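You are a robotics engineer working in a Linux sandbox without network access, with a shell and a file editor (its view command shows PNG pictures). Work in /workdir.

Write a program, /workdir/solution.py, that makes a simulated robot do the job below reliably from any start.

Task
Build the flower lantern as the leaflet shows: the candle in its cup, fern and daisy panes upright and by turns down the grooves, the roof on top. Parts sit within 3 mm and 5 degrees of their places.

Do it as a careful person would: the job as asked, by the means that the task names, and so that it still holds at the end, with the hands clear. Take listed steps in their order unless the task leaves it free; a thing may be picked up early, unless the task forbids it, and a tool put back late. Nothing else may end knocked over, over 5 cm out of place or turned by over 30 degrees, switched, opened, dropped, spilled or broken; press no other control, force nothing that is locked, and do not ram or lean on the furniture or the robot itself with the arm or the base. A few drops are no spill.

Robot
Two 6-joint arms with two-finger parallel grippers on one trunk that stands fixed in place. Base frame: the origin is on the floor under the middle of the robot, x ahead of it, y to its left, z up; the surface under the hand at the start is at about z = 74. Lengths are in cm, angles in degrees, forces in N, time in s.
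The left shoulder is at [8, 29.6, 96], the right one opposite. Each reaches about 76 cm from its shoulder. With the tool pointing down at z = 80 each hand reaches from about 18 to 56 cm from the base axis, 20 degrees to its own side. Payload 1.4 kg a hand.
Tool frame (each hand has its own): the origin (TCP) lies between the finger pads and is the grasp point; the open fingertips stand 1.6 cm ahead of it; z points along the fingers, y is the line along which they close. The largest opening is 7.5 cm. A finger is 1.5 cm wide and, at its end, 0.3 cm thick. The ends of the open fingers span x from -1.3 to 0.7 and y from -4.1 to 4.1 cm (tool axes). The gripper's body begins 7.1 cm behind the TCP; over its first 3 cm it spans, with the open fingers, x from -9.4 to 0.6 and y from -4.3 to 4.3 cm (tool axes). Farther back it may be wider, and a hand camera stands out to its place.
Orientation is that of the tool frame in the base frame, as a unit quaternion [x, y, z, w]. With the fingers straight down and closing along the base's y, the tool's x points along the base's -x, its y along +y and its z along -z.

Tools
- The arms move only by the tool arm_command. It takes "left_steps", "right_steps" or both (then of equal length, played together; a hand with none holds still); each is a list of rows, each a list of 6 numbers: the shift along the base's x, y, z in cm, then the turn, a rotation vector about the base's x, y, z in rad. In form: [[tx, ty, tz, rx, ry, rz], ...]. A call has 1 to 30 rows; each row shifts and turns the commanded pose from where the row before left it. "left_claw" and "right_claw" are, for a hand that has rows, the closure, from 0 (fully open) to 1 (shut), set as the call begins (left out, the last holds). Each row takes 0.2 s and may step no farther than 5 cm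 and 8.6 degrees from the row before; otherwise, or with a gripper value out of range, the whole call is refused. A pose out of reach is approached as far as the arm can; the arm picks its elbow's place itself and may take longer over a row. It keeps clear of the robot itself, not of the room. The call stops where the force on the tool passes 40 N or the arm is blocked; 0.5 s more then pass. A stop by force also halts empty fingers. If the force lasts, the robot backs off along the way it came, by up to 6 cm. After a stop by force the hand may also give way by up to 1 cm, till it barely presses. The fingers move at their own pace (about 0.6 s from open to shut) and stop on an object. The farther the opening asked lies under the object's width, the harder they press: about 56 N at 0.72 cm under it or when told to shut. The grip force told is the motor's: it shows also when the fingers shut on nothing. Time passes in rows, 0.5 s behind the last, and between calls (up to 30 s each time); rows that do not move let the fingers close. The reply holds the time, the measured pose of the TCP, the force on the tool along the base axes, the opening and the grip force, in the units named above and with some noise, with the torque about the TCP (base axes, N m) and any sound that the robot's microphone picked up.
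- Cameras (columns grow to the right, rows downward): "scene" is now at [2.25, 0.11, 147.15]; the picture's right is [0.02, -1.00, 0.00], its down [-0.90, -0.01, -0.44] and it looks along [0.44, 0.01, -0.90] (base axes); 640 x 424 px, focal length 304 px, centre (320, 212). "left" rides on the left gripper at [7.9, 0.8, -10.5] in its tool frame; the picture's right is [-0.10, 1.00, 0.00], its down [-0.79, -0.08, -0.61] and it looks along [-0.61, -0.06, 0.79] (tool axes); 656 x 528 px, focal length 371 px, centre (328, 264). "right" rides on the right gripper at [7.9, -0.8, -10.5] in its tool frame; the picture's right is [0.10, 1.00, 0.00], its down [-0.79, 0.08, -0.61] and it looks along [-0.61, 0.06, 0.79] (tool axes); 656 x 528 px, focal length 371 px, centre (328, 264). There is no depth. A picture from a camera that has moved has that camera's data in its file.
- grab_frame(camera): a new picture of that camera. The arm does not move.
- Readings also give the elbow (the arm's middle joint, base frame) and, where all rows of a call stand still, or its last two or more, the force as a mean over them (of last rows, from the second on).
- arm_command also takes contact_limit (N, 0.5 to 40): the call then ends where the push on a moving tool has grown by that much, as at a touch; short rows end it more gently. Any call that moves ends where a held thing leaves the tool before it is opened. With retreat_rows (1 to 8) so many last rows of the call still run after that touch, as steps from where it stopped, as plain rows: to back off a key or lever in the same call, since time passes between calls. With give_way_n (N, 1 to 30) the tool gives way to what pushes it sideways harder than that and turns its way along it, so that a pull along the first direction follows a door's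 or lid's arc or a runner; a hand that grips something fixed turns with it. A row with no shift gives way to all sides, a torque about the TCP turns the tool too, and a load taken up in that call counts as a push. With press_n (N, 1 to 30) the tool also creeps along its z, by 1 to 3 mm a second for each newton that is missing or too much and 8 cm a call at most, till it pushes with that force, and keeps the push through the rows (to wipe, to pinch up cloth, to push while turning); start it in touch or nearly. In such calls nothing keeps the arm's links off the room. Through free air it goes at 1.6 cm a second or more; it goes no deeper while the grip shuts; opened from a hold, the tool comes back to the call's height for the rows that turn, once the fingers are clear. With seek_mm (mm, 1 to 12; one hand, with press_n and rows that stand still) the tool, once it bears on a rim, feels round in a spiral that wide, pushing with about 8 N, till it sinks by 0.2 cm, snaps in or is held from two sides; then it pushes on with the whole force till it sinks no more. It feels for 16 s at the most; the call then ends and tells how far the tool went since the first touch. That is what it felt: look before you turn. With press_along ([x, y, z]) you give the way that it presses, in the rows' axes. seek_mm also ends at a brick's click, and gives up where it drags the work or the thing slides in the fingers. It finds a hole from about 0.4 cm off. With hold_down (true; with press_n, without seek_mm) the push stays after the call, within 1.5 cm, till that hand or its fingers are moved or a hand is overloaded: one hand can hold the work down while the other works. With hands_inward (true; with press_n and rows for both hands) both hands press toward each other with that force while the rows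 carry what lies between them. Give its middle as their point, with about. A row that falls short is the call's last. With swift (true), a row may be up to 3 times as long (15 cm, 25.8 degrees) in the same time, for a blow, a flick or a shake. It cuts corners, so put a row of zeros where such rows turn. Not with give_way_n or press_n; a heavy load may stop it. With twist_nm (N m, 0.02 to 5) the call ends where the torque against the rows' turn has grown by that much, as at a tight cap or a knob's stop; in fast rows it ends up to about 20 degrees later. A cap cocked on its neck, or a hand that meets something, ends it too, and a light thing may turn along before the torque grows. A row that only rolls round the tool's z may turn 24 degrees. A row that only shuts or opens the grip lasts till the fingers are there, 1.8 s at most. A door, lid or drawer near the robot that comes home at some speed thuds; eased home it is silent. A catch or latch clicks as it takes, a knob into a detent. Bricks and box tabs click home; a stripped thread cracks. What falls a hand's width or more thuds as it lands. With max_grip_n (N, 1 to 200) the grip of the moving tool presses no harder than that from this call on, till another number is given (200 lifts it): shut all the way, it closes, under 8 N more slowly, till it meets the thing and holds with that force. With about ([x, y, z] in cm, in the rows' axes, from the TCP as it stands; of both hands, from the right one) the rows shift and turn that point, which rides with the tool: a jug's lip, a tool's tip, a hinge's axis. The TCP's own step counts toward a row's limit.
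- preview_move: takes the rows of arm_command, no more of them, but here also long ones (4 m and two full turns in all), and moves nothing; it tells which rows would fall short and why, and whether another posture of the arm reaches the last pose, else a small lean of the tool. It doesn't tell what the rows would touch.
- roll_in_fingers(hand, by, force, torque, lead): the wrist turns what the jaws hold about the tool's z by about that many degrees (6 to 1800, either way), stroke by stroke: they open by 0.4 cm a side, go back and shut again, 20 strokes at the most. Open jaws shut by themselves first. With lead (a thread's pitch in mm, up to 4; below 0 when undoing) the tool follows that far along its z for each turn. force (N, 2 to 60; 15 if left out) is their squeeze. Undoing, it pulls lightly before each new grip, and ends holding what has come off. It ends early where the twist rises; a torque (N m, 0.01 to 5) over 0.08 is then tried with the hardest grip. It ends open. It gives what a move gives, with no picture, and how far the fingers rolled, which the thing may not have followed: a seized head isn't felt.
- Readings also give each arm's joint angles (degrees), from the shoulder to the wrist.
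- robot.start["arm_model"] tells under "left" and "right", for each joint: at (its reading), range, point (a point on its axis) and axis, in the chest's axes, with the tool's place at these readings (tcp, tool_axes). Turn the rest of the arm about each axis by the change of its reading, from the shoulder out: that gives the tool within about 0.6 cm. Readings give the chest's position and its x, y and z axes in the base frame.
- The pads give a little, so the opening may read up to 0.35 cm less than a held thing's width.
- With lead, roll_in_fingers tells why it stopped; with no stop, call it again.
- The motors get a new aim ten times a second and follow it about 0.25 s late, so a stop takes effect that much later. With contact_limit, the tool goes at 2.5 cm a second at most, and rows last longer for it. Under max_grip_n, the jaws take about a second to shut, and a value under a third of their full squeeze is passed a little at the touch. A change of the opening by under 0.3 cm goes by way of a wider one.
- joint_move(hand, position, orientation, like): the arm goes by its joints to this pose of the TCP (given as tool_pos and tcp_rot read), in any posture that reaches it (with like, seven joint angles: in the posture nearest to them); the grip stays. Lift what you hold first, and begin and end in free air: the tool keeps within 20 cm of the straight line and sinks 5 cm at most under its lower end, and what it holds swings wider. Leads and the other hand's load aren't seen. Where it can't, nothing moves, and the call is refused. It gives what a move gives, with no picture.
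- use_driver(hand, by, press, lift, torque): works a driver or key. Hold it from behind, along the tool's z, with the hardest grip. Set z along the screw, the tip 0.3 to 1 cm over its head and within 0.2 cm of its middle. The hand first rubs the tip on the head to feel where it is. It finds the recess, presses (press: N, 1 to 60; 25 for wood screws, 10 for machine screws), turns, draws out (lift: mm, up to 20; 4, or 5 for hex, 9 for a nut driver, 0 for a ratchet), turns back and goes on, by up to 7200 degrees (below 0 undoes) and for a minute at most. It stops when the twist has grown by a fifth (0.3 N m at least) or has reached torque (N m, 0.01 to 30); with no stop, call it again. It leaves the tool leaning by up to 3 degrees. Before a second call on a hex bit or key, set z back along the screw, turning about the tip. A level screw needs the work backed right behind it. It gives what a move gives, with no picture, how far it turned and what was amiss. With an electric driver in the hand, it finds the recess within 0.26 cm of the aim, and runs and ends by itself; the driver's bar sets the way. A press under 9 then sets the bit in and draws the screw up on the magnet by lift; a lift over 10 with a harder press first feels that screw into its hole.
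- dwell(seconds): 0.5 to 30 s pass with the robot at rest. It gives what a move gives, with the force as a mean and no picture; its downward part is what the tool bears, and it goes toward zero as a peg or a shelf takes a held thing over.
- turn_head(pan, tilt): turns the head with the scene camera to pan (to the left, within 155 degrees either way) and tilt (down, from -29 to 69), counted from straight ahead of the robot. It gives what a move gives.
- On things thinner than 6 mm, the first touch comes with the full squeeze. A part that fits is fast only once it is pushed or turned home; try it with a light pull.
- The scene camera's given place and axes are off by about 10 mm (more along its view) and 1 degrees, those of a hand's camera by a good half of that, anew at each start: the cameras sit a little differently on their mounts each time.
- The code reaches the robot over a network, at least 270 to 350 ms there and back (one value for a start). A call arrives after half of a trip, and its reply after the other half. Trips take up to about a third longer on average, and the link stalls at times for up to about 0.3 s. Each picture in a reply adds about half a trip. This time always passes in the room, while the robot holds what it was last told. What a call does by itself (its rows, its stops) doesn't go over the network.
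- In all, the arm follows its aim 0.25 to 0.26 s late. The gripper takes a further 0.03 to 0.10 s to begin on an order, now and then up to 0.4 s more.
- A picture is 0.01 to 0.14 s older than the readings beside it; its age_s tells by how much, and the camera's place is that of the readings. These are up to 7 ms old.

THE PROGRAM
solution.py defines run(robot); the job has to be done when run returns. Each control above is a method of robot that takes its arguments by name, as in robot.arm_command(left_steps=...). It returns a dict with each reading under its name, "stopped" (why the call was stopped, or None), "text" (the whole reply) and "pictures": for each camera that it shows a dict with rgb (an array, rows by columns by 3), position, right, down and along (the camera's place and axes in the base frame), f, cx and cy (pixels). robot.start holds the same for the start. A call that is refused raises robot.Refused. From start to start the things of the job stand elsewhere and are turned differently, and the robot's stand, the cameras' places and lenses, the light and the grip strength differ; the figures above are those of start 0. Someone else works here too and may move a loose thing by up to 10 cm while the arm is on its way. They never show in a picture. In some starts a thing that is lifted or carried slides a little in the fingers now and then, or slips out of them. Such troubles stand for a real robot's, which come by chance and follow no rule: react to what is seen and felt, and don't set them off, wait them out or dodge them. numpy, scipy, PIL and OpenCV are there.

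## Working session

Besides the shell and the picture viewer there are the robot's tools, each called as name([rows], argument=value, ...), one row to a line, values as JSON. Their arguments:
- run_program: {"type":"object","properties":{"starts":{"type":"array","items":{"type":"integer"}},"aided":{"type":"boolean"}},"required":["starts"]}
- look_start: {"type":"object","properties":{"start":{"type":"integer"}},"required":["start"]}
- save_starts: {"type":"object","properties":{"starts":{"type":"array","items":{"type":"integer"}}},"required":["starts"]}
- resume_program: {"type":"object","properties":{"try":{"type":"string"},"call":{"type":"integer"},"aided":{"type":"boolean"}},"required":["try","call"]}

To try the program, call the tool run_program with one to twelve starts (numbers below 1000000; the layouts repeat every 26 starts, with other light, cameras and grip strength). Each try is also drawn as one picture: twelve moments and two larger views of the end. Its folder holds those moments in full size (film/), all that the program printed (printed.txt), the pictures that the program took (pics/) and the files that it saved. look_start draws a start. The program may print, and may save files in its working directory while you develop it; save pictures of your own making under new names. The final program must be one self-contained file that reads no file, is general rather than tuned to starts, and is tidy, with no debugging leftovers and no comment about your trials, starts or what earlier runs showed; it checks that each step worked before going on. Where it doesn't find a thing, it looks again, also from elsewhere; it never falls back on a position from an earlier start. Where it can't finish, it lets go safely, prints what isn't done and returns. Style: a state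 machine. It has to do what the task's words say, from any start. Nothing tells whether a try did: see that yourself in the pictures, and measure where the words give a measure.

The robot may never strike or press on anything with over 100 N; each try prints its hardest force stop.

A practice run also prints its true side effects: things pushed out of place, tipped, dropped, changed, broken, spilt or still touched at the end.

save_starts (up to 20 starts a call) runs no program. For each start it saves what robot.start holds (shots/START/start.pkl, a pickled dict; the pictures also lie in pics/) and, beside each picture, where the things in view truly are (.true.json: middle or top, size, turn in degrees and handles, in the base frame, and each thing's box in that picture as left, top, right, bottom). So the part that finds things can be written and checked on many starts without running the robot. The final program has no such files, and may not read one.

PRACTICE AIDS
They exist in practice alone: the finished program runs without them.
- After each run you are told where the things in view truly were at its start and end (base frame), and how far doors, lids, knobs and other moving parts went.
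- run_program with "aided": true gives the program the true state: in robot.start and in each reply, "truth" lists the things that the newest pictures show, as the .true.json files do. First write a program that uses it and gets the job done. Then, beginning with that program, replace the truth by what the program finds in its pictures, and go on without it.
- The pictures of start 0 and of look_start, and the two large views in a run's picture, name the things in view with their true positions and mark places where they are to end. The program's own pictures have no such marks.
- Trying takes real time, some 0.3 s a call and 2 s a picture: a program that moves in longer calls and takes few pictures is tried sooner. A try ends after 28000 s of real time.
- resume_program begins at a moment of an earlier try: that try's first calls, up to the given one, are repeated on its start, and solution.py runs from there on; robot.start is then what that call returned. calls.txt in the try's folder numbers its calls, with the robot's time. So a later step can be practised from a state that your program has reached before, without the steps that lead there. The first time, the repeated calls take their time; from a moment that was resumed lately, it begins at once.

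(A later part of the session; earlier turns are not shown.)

```bash
cd /workdir; ls; ls runs | tail -30; cat runs/025_start45/log.txt | cut -c1-220 | head -150
```

```text
dev
pics
runs
shots
solution.py
src
start0
020_start13
020_start14
020_start20
020_start23
021_start17
021_start18
021_start21
021_start22
021_start24
021_start25
022_start25
023_start25
024_start22
024_start25
024_start31
024_start33
024_start34
024_start41
025_start26
025_start27
025_start29
025_start30
025_start32
025_start35
025_start36
025_start37
025_start38
025_start45
025_start49
025_start57
WAKE call 0 t0 real1
SURVEY call 2 t9 real12
  [1] search l base s0.84 t0.94 n215 0.0 0.0 0.0 0.0 0.0 0.0
  [2] search l rack s0.86 t0.84 n278 0.0 0.0 0.0 0.0 0.0 0.0
  search l roof none
  search l candle none
  [3] track l base s0.81 t0.72 n481 -5.5 0.8 -0.4 0.0 1.3 0.2
  [4] track l rack s0.84 t0.88 n279 0.2 0.9 1.3 0.0 0.2 0.2
  search l roof none
  search l candle none
  [5] track r base s0.85 t0.90 n462 15.7 -8.2 -3.3 -1.6 -0.8 0.3
  [6] track r rack s0.84 t0.80 n236 -1.5 -0.9 1.2 -0.2 -0.0 0.1
  [7] search r roof s0.81 t0.99 n138 0.0 0.0 0.0 0.0 0.0 0.0
  search r candle none
  [8] track r base s0.83 t0.95 n659 -1.5 -0.9 -1.5 -0.3 0.5 -0.2
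  [9] track r rack s0.77 t1.00 n254 -2.1 -0.8 0.7 0.0 0.0 -0.0
  search r candle none
  [10] track r base s0.82 t0.83 n463 -5.2 -0.4 -2.2 -0.4 0.6 -0.1
  [11] track r rack s0.79 t0.98 n163 -2.2 2.4 -1.7 0.3 0.2 -0.0
  [12] track r roof s0.85 t0.95 n209 -2.7 0.7 -0.7 -0.1 0.5 -0.2
  [13] search r candle s0.83 t0.96 n57 0.0 0.0 0.0 0.0 0.0 0.0
SORT_PANES call 13 t45 real105
  [14] track r base s0.85 t0.96 n313 -0.3 0.6 -0.8 -0.0 -0.1 0.3
  [15] track r roof s0.81 t0.98 n189 0.4 -0.0 0.3 0.0 0.1 0.1
  [16] track r base s0.83 t0.95 n585 0.4 4.4 1.2 0.7 0.2 0.2
  [17] track r rack s0.81 t0.79 n248 3.6 -0.1 3.0 -0.1 -0.5 0.1
  [18] track r roof s0.83 t0.99 n162 1.6 1.2 -1.3 0.5 -0.1 0.1
  [19] track r base s0.85 t0.94 n586 -0.3 0.6 -0.6 0.3 0.4 -0.1
  [20] track r rack s0.82 t0.79 n193 0.6 -0.9 1.1 -0.0 -0.2 -0.1
  [21] track l base s0.85 t0.90 n321 0.1 -4.5 3.2 -0.5 -0.1 -0.0
  [22] track l rack s0.84 t0.81 n240 -1.6 -1.4 1.3 -0.4 0.4 -0.1
  [23] track l candle s0.76 t0.93 n57 1.4 -1.5 2.0 -0.3 0.2 0.2
  [24] track l base s0.83 t0.96 n605 0.2 -3.9 3.5 -0.7 0.1 -0.3
  [25] track l roof s0.90 t0.97 n138 -2.2 -1.6 3.3 -0.3 0.3 -0.2
  [26] track l candle s0.85 t0.89 n57 0.7 -0.8 2.7 -0.3 0.1 0.1
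  [27] track l base s0.83 t0.93 n659 2.0 0.0 0.7 -0.0 -0.1 -0.1
  [28] track l roof s0.86 t0.99 n132 1.2 -0.9 1.0 -0.0 -0.1 0.0
  [29] track l candle s0.81 t1.00 n58 2.1 0.2 0.4 0.1 0.0 0.1
CHOOSE call 26 t83 real462
PLAN candle right key candle groove None tilt 15 margin 6.0
APPROACH call 26 t83 real467
  [30] track r candle s0.78 t0.88 n55 -5.1 -0.5 0.4 -0.1 0.2 0.1
  [31] track r candle s0.84 t0.97 n54 -1.4 0.5 0.4 -0.1 0.5 0.0
GRASP call 32 t117 real898
  [32] track r candle s0.97 t1.00 n10 0.1 0.2 -0.2 0.0 -0.0 -0.0
  [33] track r candle s0.97 t1.00 n10 0.1 0.2 -0.2 -0.0 0.0 -0.0
  [34] take r  s0.78 t0.99 n32 0.5 -0.0 -0.0 -0.1 0.3 0.0
LIFT call 37 t160 real929
    TRUE battery candle [20.7, -25.7, 79.7] y-57.0 t0
PUT_BACK call 38 t164 real932
SET_DOWN call 38 t164 real933
    TRUE battery candle [20.5, -25.6, 80.1] y-39.0 t1
  [35] check_load r  s0.77 t0.82 n26 0.1 -0.0 -0.3 -0.1 0.1 0.0
    TRUE battery candle [20.3, -25.7, 77.2] y-39.0 t1
  [36] track r candle s0.00 t0.00 n0 0.0 0.0 0.0 0.0 0.0 0.0
  [37] track r candle s0.00 t0.00 n0 0.0 0.0 0.0 0.0 0.0 0.0
The candle is not where it was.
SURVEY call 45 t187 real961
  [38] track r base s0.85 t0.91 n505 -1.0 -0.8 -0.7 0.1 0.3 -0.1
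  [39] track r rack s0.81 t0.73 n255 -0.7 -0.7 0.4 -0.1 -0.0 -0.1
  [40] track r roof s0.88 t0.96 n171 -0.7 -0.1 -0.4 0.1 0.1 -0.0
  search r candle none
  [41] track r base s0.85 t0.85 n441 0.3 0.6 0.1 0.1 -0.1 0.2
  [42] track r rack s0.83 t0.77 n185 0.3 -0.6 1.3 -0.2 -0.1 0.1
  [43] track r roof s0.79 t0.99 n134 1.1 0.2 -0.2 0.1 -0.1 0.1
  search r candle none
  [44] track r base s0.83 t0.96 n603 -0.9 -0.2 -1.3 -0.0 0.3 -0.1
  [45] track r rack s0.76 t1.00 n215 -1.3 -0.8 0.4 -0.0 -0.0 -0.1
  search r candle none
  [46] track l base s0.86 t0.97 n228 -2.3 4.2 -6.1 0.7 0.5 -0.1
  [47] track l rack s0.86 t0.79 n187 3.5 -0.1 -2.8 -0.0 -0.5 -0.0
  search l candle none
  [48] track l base s0.82 t0.73 n431 -4.5 0.7 -1.5 0.1 0.8 0.1
  [49] track l rack s0.85 t0.81 n279 1.8 2.3 0.1 0.2 0.0 0.1
  [50] track l roof s0.87 t0.86 n140 -1.9 1.3 -1.1 0.2 0.2 -0.1
  search l candle none
  [51] track l base s0.78 t0.67 n308 -7.1 0.8 -2.3 0.2 0.6 -0.3
  [52] track l rack s0.84 t0.69 n244 2.2 4.3 -1.1 0.3 -0.0 -0.0
  [53] track l roof s0.86 t0.87 n103 -3.6 2.3 -2.8 0.3 0.1 -0.2
  search l candle none
  [54] track l base s0.82 t0.85 n609 -0.6 -5.8 3.2 -0.6 0.1 -0.3
  [55] track l rack s0.85 t0.81 n267 -3.5 -1.2 1.4 -0.2 0.4 -0.1
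  [56] track l roof s0.90 t0.92 n157 -2.1 -1.2 2.6 -0.2 0.2 -0.1
  search l candle none
  [57] track r base s0.82 t0.88 n420 -5.3 0.0 -2.7 -0.4 0.5 0.3
  [58] track r roof s0.85 t0.98 n209 -2.1 1.0 -1.0 -0.1 0.5 0.3
  [59] search r candle s0.81 t0.96 n57 0.0 0.0 0.0 0.0 0.0 0.0
CHOOSE call 63 t252 real1038
PLAN candle right key candle groove None tilt 15 margin 6.0
APPROACH call 63 t252 real1041
  [60] track r candle s0.82 t0.96 n55 -0.7 0.9 0.3 -0.0 0.2 0.0
  [61] track r candle s0.81 t0.96 n55 -0.3 0.3 0.4 0.0 0.3 0.0
GRASP call 68 t272 real1061
  [62] track r candle s0.92 t1.00 n19 0.2 0.5 -0.2 0.1 -0.0 -0.0
  [63] take r  s0.78 t0.98 n31 0.2 0.1 0.0 0.0 0.4 -0.0
LIFT call 73 t285 real1077
    TRUE battery candle [20.4, -25.7, 79.8] y-39.0 t0
PUT_BACK call 74 t289 real1081
SET_DOWN call 74 t289 real1083
    TRUE battery candle [20.3, -25.7, 91.8] y-118.0 t0
    move False True [  0.9  -0.3 116.8  -0.2  -0.1   9.1] sag [0. 0. 0. 0. 0. 0.]
    move False False [  0.8  -0.3 149.7  -0.2  -0.1   9.1] sag [0. 0. 0. 0. 0. 0.]
    TRUE battery candle [20.1, -25.6, 94.5] y-119.0 t0
The candle does not come down on the table.
PUT_BACK call 77 t300 real1097
SET_DOWN call 77 t300 real1098
    TRUE battery candle [20.2, -25.6, 94.2] y-121.0 t1
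    move False True [ -0.5   0.5 141.2  -0.3  -0.7   6.4] sag [0. 0. 0. 0. 0. 0.]
    TRUE battery candle [20.0, -25.6, 93.9] y-121.0 t0
    move False False [ -1.8   1.  171.5  -0.2  -0.4   6.5] sag [0. 0. 0. 0. 0. 0.]
    TRUE battery candle [20.0, -25.5, 96.6] y-122.0 t0
The candle does not come down on the table.
PUT_BACK call 80 t309 real1111
SET_DOWN call 80 t309 real1112
    TRUE battery candle [20.3, -25.6, 94.8] y-124.0 t0
    move False True [  0.5   0.4 147.2  -0.   -0.2   3.7] sag [0. 0. 0. 0. 0. 0.]
    move False False [  0.6   0.4 180.1  -0.   -0.2   3.7] sag [0. 0. 0. 0. 0. 0.]
    TRUE battery candle [20.1, -25.6, 97.3] y-124.0 t0
The candle does not come down on the table.
PUT_BACK call 83 t316 real1121
SET_DOWN call 83 t316 real1123
    TRUE battery candle [20.1, -25.6, 95.5] y-126.0 t0
    move False True [ -1.5   0.9 154.1   0.   -0.4   2. ] sag [0. 0. 0. 0. 0. 0.]
    TRUE battery candle [20.0, -25.6, 95.3] y-126.0 t0
    move False False [ -1.8   1.  185.5  -0.   -0.3   2. ] sag [0. 0. 0. 0. 0. 0.]
    TRUE battery candle [20.0, -25.4, 98.0] y-125.0 t0
The candle does not come down on the table.
PUT_BACK call 86 t323 real1133
SET_DOWN call 86 t323 real1134
    TRUE battery candle [20.3, -25.5, 95.5] y-127.0 t1
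    move False True [  0.5   1.4 153.9  -0.2  -0.6   0.6] sag [0. 0. 0. 0. 0. 0.]
    move False False [  0.4   1.5 186.8  -0.2  -0.6   0.8] sag [0. 0. 0. 0. 0. 0.]
    TRUE battery candle [20.1, -25.6, 98.2] y-127.0 t0
The candle does not come down on the table.
PUT_BACK call 89 t330 real1143
SET_DOWN call 89 t330 real1144
    move False True [ -0.1  -0.5 154.8  -0.2  -0.2   0.6] sag [0. 0. 0. 0. 0. 0.]
    move False False [ -1.2  -0.8 185.9  -0.   -0.    0.4] sag [0. 0. 0. 0. 0. 0.]
The candle does not come down on the table.
PUT_BACK call 92 t337 real1153
SET_DOWN call 92 t337 real1154
    move False True [  0.4   0.5 155.3  -0.1  -0.2   0. ] sag [0. 0. 0. 0. 0. 0.]
    move False False [  0.3   0.5 186.9  -0.   -0.1   0. ] sag [0. 0. 0. 0. 0. 0.]
    SOUND 95 heard: thud
    TRUE battery candle [24.1, -25.4, 75.9] y-65.0 t92
    TRUE battery candle [24.3, -25.3, 75.9] y-67.0 t90
  [64] track r candle s0.00 t0.00 n0 0.0 0.0 0.0 0.0 0.0 0.0
  [65] track r candle s0.00 t0.00 n0 0.0 0.0 0.0 0.0 0.0 0.0
The candle is not where it was.
SURVEY call 98 t354 real1173
```

```bash
cd /workdir; wc -l src/*; cat src/p7_job.py
```

```text
  144 src/p1_geometry.py
  251 src/p2_shapes.py
  244 src/p3_vision.py
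  279 src/p4_arm.py
  164 src/p5_scene.py
  235 src/p6_plan.py
  434 src/p7_job.py
 1751 total
# ----------------------------------------------------------------------- state machine

CLEAR = 88.5        # what the hand carries, or its fingertips, pass over the things at this height
TOUCH = 14.0        # a push of so many newtons ends a move toward the work
LOOKOUTS = [[(28, 18, -5), (29, 27, -75)], [(27, 41, -70), (26, 14, -85)], [(34, 26, 15), (36, 10, -25)],
            [(27, 12, -50), (34, 8, 60), (30, 36, -40)]]
BIASES = [(0, 0), (0, 0), (0, 1), (0, -1), (1, 0), (-1, 0), (0, 0), (1, 1), (-1, -1), (1, -1), (-1, 1), (0, 2), (0, -2)]
PATIENCE = 40


class Job:
    """Each state does one step, checks it, and returns the next state."""

    def __init__(self, robot):
        self.robot = robot
        self.scene = Scene()
        self.belief = self.scene.belief
        self.arms = {hand: Arm(robot, hand, self.belief) for hand in SIDE}
        self.planner = Planner(self.scene, self.arms)
        self.busy = None                # the arm that is over the work; the other is parked
        self.plan = None
        self.resume = self.sort_panes   # the state to go on with after a survey
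        self.misses = 0                 # how often the part in the hand has not gone in
        self.base_moves = 0
        self.setbacks = 0
        self.trouble = None             # why the job is being given up

    def run(self):
        state = self.wake
        while state:
            state = state()

    # --- helpers

    def name_of(self, key):
        return {FERN: "fern pane", DAISY: "daisy pane"}.get(self.scene.kinds[key], "pane") if key in range(6) else key

    def setback(self, trouble, state, weight=1):
        print(f"{trouble[0].upper()}{trouble[1:]}.")
        self.setbacks += weight
        return state if self.setbacks <= PATIENCE else self.give_up(trouble)

    def give_up(self, trouble):
        """The state that lets go safely: what the hand holds is put back first."""
        first_time, self.trouble, self.setbacks = not self.trouble, self.trouble or trouble, PATIENCE - 6
        if not (self.plan and self.plan.arm.load):
            return self.finish
        if not first_time:
            self.belief.known.discard("rack")
        return self.put_back

    def lost(self, name, resume):
        self.belief.known.discard(name)
        self.resume = resume
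        return self.setback(f"the {name} is not where it was", self.survey)

    def height_for(self, arm):
        hanging = -arm.load[1][:3, 3] @ arm.load[1][:3, 2] if arm.load else 2.2
        return CLEAR + hanging + 3 * (self.scene.rests.get("roof", [None])[0] == "base")

    def go(self, arm, goal, **options):
        if self.busy not in (None, arm):
            self.park(self.busy)
        self.busy = arm
        return arm.travel(arm.eased(goal), self.height_for(arm), **options)

    def park(self, arm):
        side = SIDE[arm.hand]
        arm.travel(arm.eased(tool_at((20, 46 * side, 104), 45 * side, 10)), self.height_for(arm) + 4)

    def rise(self, arm, by=0.0):
        arm.move(arm.eased(shift(z=max(by, self.height_for(arm) - arm.tool[2, 3])) @ arm.tool))

    def look_at(self, arm, name, distance=30.0, **options):
        point = carry(self.belief.place(name), [0, 0, 4])
        self.go(arm, self.planner.viewpoint(arm, point, distance, self.height_for(arm) + 3, **options))
        return arm.look()

    def arms_by_nearness(self, name):
        y = self.belief.place(name)[1, 3]
        return sorted(self.arms.values(), key=lambda arm: -SIDE[arm.hand] * y)

    def take_stock(self, view):
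        """Follows the known things that a picture shows, and searches it for the others."""
        scene, known = self.scene, self.belief.known
        for name in scene.needed():
            if name in known and scene.in_sight(view, name) and not scene.track(view, name):
                known.discard(name)
            if name not in known and (name != "candle" or known):
                scene.search(view, name)
        scene.overviews = scene.overviews[-7:] + [view]

    def missing(self):
        return [name for name in self.scene.needed() if name not in self.belief.known]

    def holding(self):
        return self.plan.arm.opening > 0.4 * self.plan.part.width

    def let_go(self):
        arm, part = self.plan.arm, self.plan.part
        arm.open_to(part.width + (1.0 if part is CANDLE else 1.8))
        arm.load = None
        self.rise(arm, part.above + 2.5)

    def grip_pose(self):
        return self.scene.seen_at(self.plan.source) @ self.plan.pickup @ self.plan.grip

    def seat(self):
        """Where the part is to rest; after a miss, a little beside that."""
        bias = 1.6 * np.multiply(BIASES[self.misses], self.plan.part.play)
        return self.scene.seen_at(self.plan.target) @ self.plan.seat @ shift(*bias)

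    def seat_pose(self, height):
        """The tool's pose with the part this high over its seat."""
        return self.seat() @ shift(z=height) @ inverse(self.plan.arm.load[1])

    def off_seat(self):
        """The part's place, seen from its seat."""
        return (inverse(self.seat()) @ self.plan.arm.tool @ self.plan.arm.load[1])[:3, 3]

    def mouth(self):
        return POCKET_DEPTH if self.plan.target == "rack" else self.plan.part.mouth

    # --- finding the parts

    def wake(self):
        for arm in sorted(self.arms.values(), key=lambda arm: SIDE[arm.hand] * arm.tool[1, 3]):
            found = arm.calibrate(self.robot.start["pictures"][arm.hand])
            self.park(arm)
            if not (found or arm.calibrate()):
                print(f"The {arm.hand} camera does not show its fingers well; its stated place is used.")
        return self.survey

    def survey(self):
        """Looks about, from more and more places, until all that is needed is found."""
        if self.busy:
            self.take_stock(self.look_at(self.busy, self.missing()[0], 36))
        for lookouts in LOOKOUTS:
            for arm in sorted(self.arms.values(), key=lambda arm: arm is not self.busy):
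                for x, y, heading in lookouts:
                    if not self.missing():
                        return self.resume
                    side = SIDE[arm.hand]
                    self.go(arm, tool_at((x, y * side, 102), heading * side, 12))
                    self.take_stock(arm.look())
        if self.missing():
            return self.setback(f"the {self.missing()[0]} is nowhere to be seen", self.survey, PATIENCE // 2)
        return self.resume

    def sort_panes(self):
        """Looks at the things with each arm, and at the rack until every pane is told."""
        scene = self.scene
        scene.sort_panes()
        scene.find_backdrop()
        for arm, first in zip(self.arms_by_nearness("rack")[::-1], ("roof", "rack")):
            for name, swing in ((first, 0), ("base", -25), ("base", 25)):
                self.take_stock(self.look_at(arm, name, swing=swing))
                scene.sort_panes()
            scene.find_backdrop()
        for swing, tilt in ((0, 25), (35, 25), (-35, 25), (60, 15), (-60, 15), (0, 40)):
            if EITHER_PANE in scene.kinds:
                self.take_stock(self.look_at(self.busy, "rack", swing=swing, tilt=tilt))
                scene.sort_panes()
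        if scene.kinds.count(FERN) == scene.kinds.count(DAISY) == 3:
            return self.choose
        scene.kinds = [EITHER_PANE] * 6
        self.setbacks += 8
        return self.lost("rack", self.sort_panes)

    # --- taking a part

    def choose(self):
        """Plans the next part's transfer, or first a move of the base to within reach."""
        if self.trouble or len(self.scene.seated) == 8:
            return self.finish
        if self.missing():
            return self.lost(self.missing()[0], self.choose)
        pickups = self.planner.all_pickups()
        plans = self.planner.schedule(self.belief.place("base"), pickups)
        self.plan = min(plans, key=lambda plan: plan.source != "base")
        soon = [self.plan] if self.plan.part is CANDLE or self.base_moves > 1 else plans
        if self.plan.source == "candle" and best_of(pickups["candle"]).margin < SAFE:
            self.plan = best_of([self.plan, self.planner.candle_move()])
            self.setbacks += 2
        elif worth(soon)[0] < (SAFE if self.base_moves < 2 else USABLE) and self.plan.source != "base":
            self.plan = self.planner.base_move(pickups) or self.plan
            self.base_moves += 1
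        if self.plan.margin < USABLE:
            self.belief.known.discard(self.plan.source)
            self.resume = self.choose
            return self.setback(f"the {self.name_of(self.plan.key)} or its seat is out of reach", self.survey, 10)
        return self.approach

    def approach(self):
        plan, scene = self.plan, self.scene
        arm, above = plan.arm, plan.part.above
        grip = self.belief.place(plan.source) @ plan.pickup @ plan.grip
        self.planner.failed.append((arm, grip))
        arm.open_to(plan.part.opening)
        self.go(arm, shift(z=above + 3.5) @ grip, settle=True)
        if not scene.track(arm.look(), plan.source):
            return self.lost(plan.source, self.choose)
        for _ in range(3):
            arm.move(shift(z=above) @ self.grip_pose(), settle=True)
            if not scene.track(arm.look(), plan.source):
                return self.lost(plan.source, self.choose)
            if near(arm.tool, shift(z=above) @ self.grip_pose(), 0.5, 2.5):
                return self.grasp
        return self.setback(f"the hand does not come to rest over the {self.name_of(plan.key)}", self.review)

    def grasp(self):
        plan, scene = self.plan, self.scene
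        arm, part = plan.arm, plan.part
        descended = arm.move(shift(z=0.5) @ self.grip_pose(), 0.5, contact_limit=TOUCH)
        for _ in range(3):
            if not (descended and arm.move(self.grip_pose(), settle=True)):
                break
            view = arm.look()
            if not scene.track(view, plan.source) and scene.in_sight(view, plan.source):
                break
            off = to_twist(inverse(self.grip_pose()) @ arm.tool)
            if np.linalg.norm(off[:3]) < 0.3:
                arm.open_to(0)
                if abs(arm.opening + 0.12 - part.width) > min(0.3, 0.45 * part.width):
                    break
                arm.take(part.shape, inverse(plan.grip @ from_twist(off * [1, 0, 1, 0, 1, 0])))
                self.planner.failed.pop()
                return self.set_down if part is BASE else self.lift
        arm.open_to(part.opening)
        self.rise(arm, part.above + 3)
        return self.setback(f"the grip on the {self.name_of(plan.key)} missed", self.review)

    def review(self):
        """Looks whether other things have come to stand in the way."""
        self.take_stock(self.look_at(self.plan.arm, self.plan.source, 36))
        return self.choose

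    def lift(self):
        plan = self.plan
        del self.scene.rests[plan.key]
        self.belief.known.discard(plan.key)
        self.misses = 0
        plan.arm.move(shift(z=2.5) @ plan.arm.tool, 0.8)
        if not self.holding():
            return self.dropped
        return self.carry if plan.target == "base" else self.put_back

    # --- setting it in

    def carry(self):
        """Brings the part over its seat, and measures how it sits in the fingers."""
        plan, scene = self.plan, self.scene
        arm = plan.arm
        height = POST_TOP + (3.2 if plan.part is ROOF else 2.3) - plan.seat[2, 3]
        over = shift(z=height) @ self.belief.place(plan.target) @ plan.seat @ inverse(arm.load[1])
        if plan.part is ROOF:
            over = max((over @ shift(y=15 * side) for side in (-1, 1)), key=lambda tool: self.outlook(arm, tool))
        self.go(arm, over, settle=True)
        if not self.holding():
            return self.dropped
        view = arm.look()
        if not arm.check_load(view, scene.obstacles()):
            return self.setback(f"the {self.name_of(plan.key)} has shifted in the fingers", self.put_back, 10)
        if not scene.track(view, plan.target):
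            return self.lost(plan.target, self.reseat)
        if arm.margin(self.seat_pose(0.2)) < 0:
            return self.setback(f"the seat of the {self.name_of(plan.key)} is out of reach", self.reseat)
        return self.line_up

    def outlook(self, arm, tool):
        """How good a pose is for seeing the base past the roof in the hand."""
        camera = arm.eased(tool) @ arm.mount
        points = carry(self.belief.place("base"), base_shape().edges[::5, 0])
        placed = carry(inverse(camera), points)
        in_frame = (abs(placed[:, :2]) < placed[:, 2:] * [0.85, 0.68]).all(1)
        solids = Shape().hide_behind(arm.load[0], tool @ arm.load[1]).solids
        return (in_frame & ~hidden(camera[:3, 3], points, solids)).mean() + min(arm.margin(tool), 0) / 20

    def line_up(self):
        """Brings the part to rest just over what guides it."""
        plan, last = self.plan, self.mouth() + 0.8
        arm, height = plan.arm, self.off_seat()[2]
        heights = [height] if plan.part is ROOF else np.arange(last, height - 1, 5)[::-1]
        for height in (*heights, last, last):
            if near(arm.tool, self.seat_pose(last), 0.15, 1):
                break
            arrived = arm.move(self.seat_pose(height), 0.9, settle=True)
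            if not self.holding():
                return self.dropped
            if not arrived:
                return self.withdraw
            if plan.part is not ROOF and not self.scene.track(arm.look(), plan.target):
                self.rise(arm)
                return self.lost(plan.target, self.reseat)
        return self.enter

    def enter(self):
        """Steadies the part over the mouth and dips it in. Where it meets the rim, it is wiggled."""
        arm, mouth = self.plan.arm, self.mouth()
        over = arm.dipped(self.seat_pose(mouth), -0.35)
        for _ in range(4):
            arm.move(over, settle=True)
            astray = (inverse(over @ arm.load[1]) @ arm.tool @ arm.load[1])[:2, 3]
            if (abs(astray) < self.plan.part.play).all():
                break
        arm.dip(self.off_seat()[2] - mouth + 0.6)
        if self.off_seat()[2] > mouth - 0.3 and self.holding():
            arm.wiggle_to(self.seat_pose(mouth - 0.7))
        if not self.holding():
            return self.dropped
        off = self.off_seat()
        return self.lower if off[2] < mouth - 0.3 and np.hypot(*off[:2]) < 0.8 else self.withdraw

    def lower(self):
        """Slides the part down until it rests, and lets go."""
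        arm, before = self.plan.arm, math.inf
        while 0.2 < (left := self.off_seat()[2]) < before - 0.15 and self.holding():
            step = 3.5 if before < math.inf else 1.2
            arm.move(self.seat_pose(max(left - step, -0.25)), 0.5, contact_limit=TOUCH)
            before = left
        if left > 1.5 and self.holding():
            return self.withdraw
        self.let_go()
        return self.verify

    def withdraw(self):
        self.rise(self.plan.arm)
        self.misses += 1
        if self.misses < len(BIASES):
            return self.carry
        return self.setback(f"the {self.name_of(self.plan.key)} does not go in", self.put_back, 10)

    def reseat(self):
        """Finds the part in the hand a seat within reach; else it is put back."""
        if self.plan.target != "base":
            return self.put_back
        self.plan = self.planner.reseat(self.plan)
        return self.carry if self.plan.margin > USABLE else self.put_back

    def put_back(self):
        self.plan, self.misses = self.planner.put_back(self.plan), 0
        return self.set_down if self.plan.target == "table" else self.carry

    def set_down(self):
        """Sets what the hand holds on the table, and lets go only where it has come down."""
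        plan = self.plan
        arm, place = plan.arm, shift(z=TABLE_HEIGHT) @ plan.seat
        over, measured = shift(z=3) @ place @ inverse(arm.load[1]), True
        if plan.part is BASE:
            arm.travel(over, over[2, 3] + 0.5, 0.6)
        elif self.go(arm, over, settle=True) and self.holding():
            measured = arm.check_load(arm.look(), self.scene.obstacles())
        if self.holding():
            arm.move(shift(z=-0.3) @ place @ inverse(arm.load[1]), 0.25, contact_limit=TOUCH)
        place = arm.tool @ arm.load[1]
        if self.holding() and measured and place[2, 3] > TABLE_HEIGHT + 0.6 and len(self.planner.blocked) < 6:
            self.planner.blocked.append(place @ inverse(plan.pickup) if plan.part is BASE else place)
            self.rise(arm, 3)
            return self.setback(f"the {self.name_of(plan.key)} does not come down on the table", self.put_back)
        self.let_go()
        if plan.part is PANE:
            return self.give_up("the rack cannot take the pane back")
        if plan.part is BASE:
            place = place @ inverse(plan.pickup)
        else:
            self.scene.rests[plan.key] = plan.key, np.eye(4)
        self.belief.put(plan.key, place, 0.6, 4)
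        if self.scene.track(self.look_at(arm, plan.key), plan.key):
            return self.choose
        return self.lost(plan.key, self.choose)

    # --- checking

    def sighted(self, thing, pose):
        """Looks, from up to three sides, how the part rests on a thing where it should have this pose."""
        plan, scene = self.plan, self.scene
        shape = pane_shape(scene.kinds[plan.key]) if plan.part is PANE else plan.part.shape
        placed = self.belief.place(thing) @ pose
        edge_on = heading_of(placed[:3, 0]) - heading_of(placed[:3, 3] - SHOULDER[plan.arm.hand])
        swings = sorted((0, -35, 35), key=lambda swing: plan.part is PANE and abs(wrap(swing - edge_on, 180)) < 30)
        scene.rests[plan.key], found = (thing, pose), None
        self.belief.loosen(thing, 0.2, 1)
        for swing in swings:
            view = self.look_at(plan.arm, thing, swing=swing, tilt=25 if plan.part is ROOF else 15)
            if scene.track(view, thing) or scene.search(view, thing):
                rest = scene.find_part(view, thing, plan.key, shape)
                found = found if rest is None else rest
                if rest is not None and self.in_place(rest, pose):
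                    return rest
        return found

    def in_place(self, rest, seat):
        off = inverse(seat) @ rest
        height, lean = (0.3, 2) if self.plan.part is ROOF else (0.45, 4)
        return abs(off[2, 3]) < height and np.hypot(*off[:2, 3]) < 0.45 and lean_of(off) < lean

    def verify(self):
        """Looks whether the part sits in its seat; one that is askew will be taken again."""
        plan, scene = self.plan, self.scene
        rest = self.sighted(plan.target, plan.seat)
        if rest is None:
            return self.seek
        if plan.target == "base" and self.in_place(rest, plan.seat):
            scene.seated[plan.key] = plan.groove
            return self.choose
        scene.rests[plan.key] = plan.target, rest
        return self.setback(f"the {self.name_of(plan.key)} is not yet in its place", self.choose, 3)

    def dropped(self):
        self.let_go()
        return self.setback(f"the {self.name_of(self.plan.key)} has slipped out of the fingers",
                            self.seek if self.plan.target == "table" else self.verify)

    def seek(self):
        """Looks for a part that is not in its seat."""
        plan, scene = self.plan, self.scene
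        if plan.part is not PANE:
            scene.rests[plan.key] = plan.key, np.eye(4)
            return self.lost(plan.key, self.choose)
        rest = self.sighted(plan.source, plan.pickup)
        if rest is None:
            del scene.rests[plan.key]
            return self.give_up(f"the {self.name_of(plan.key)} is not to be found")
        return self.choose

    def finish(self):
        if self.busy:
            self.park(self.busy)
        undone = [self.name_of(key) for key in PARTS if key != "base" and key not in self.scene.seated]
        print(f"Not done, as {self.trouble}. Not in place: {', '.join(undone)}." if undone else "The lantern is built.")


def run(robot):
    Job(robot).run()
```

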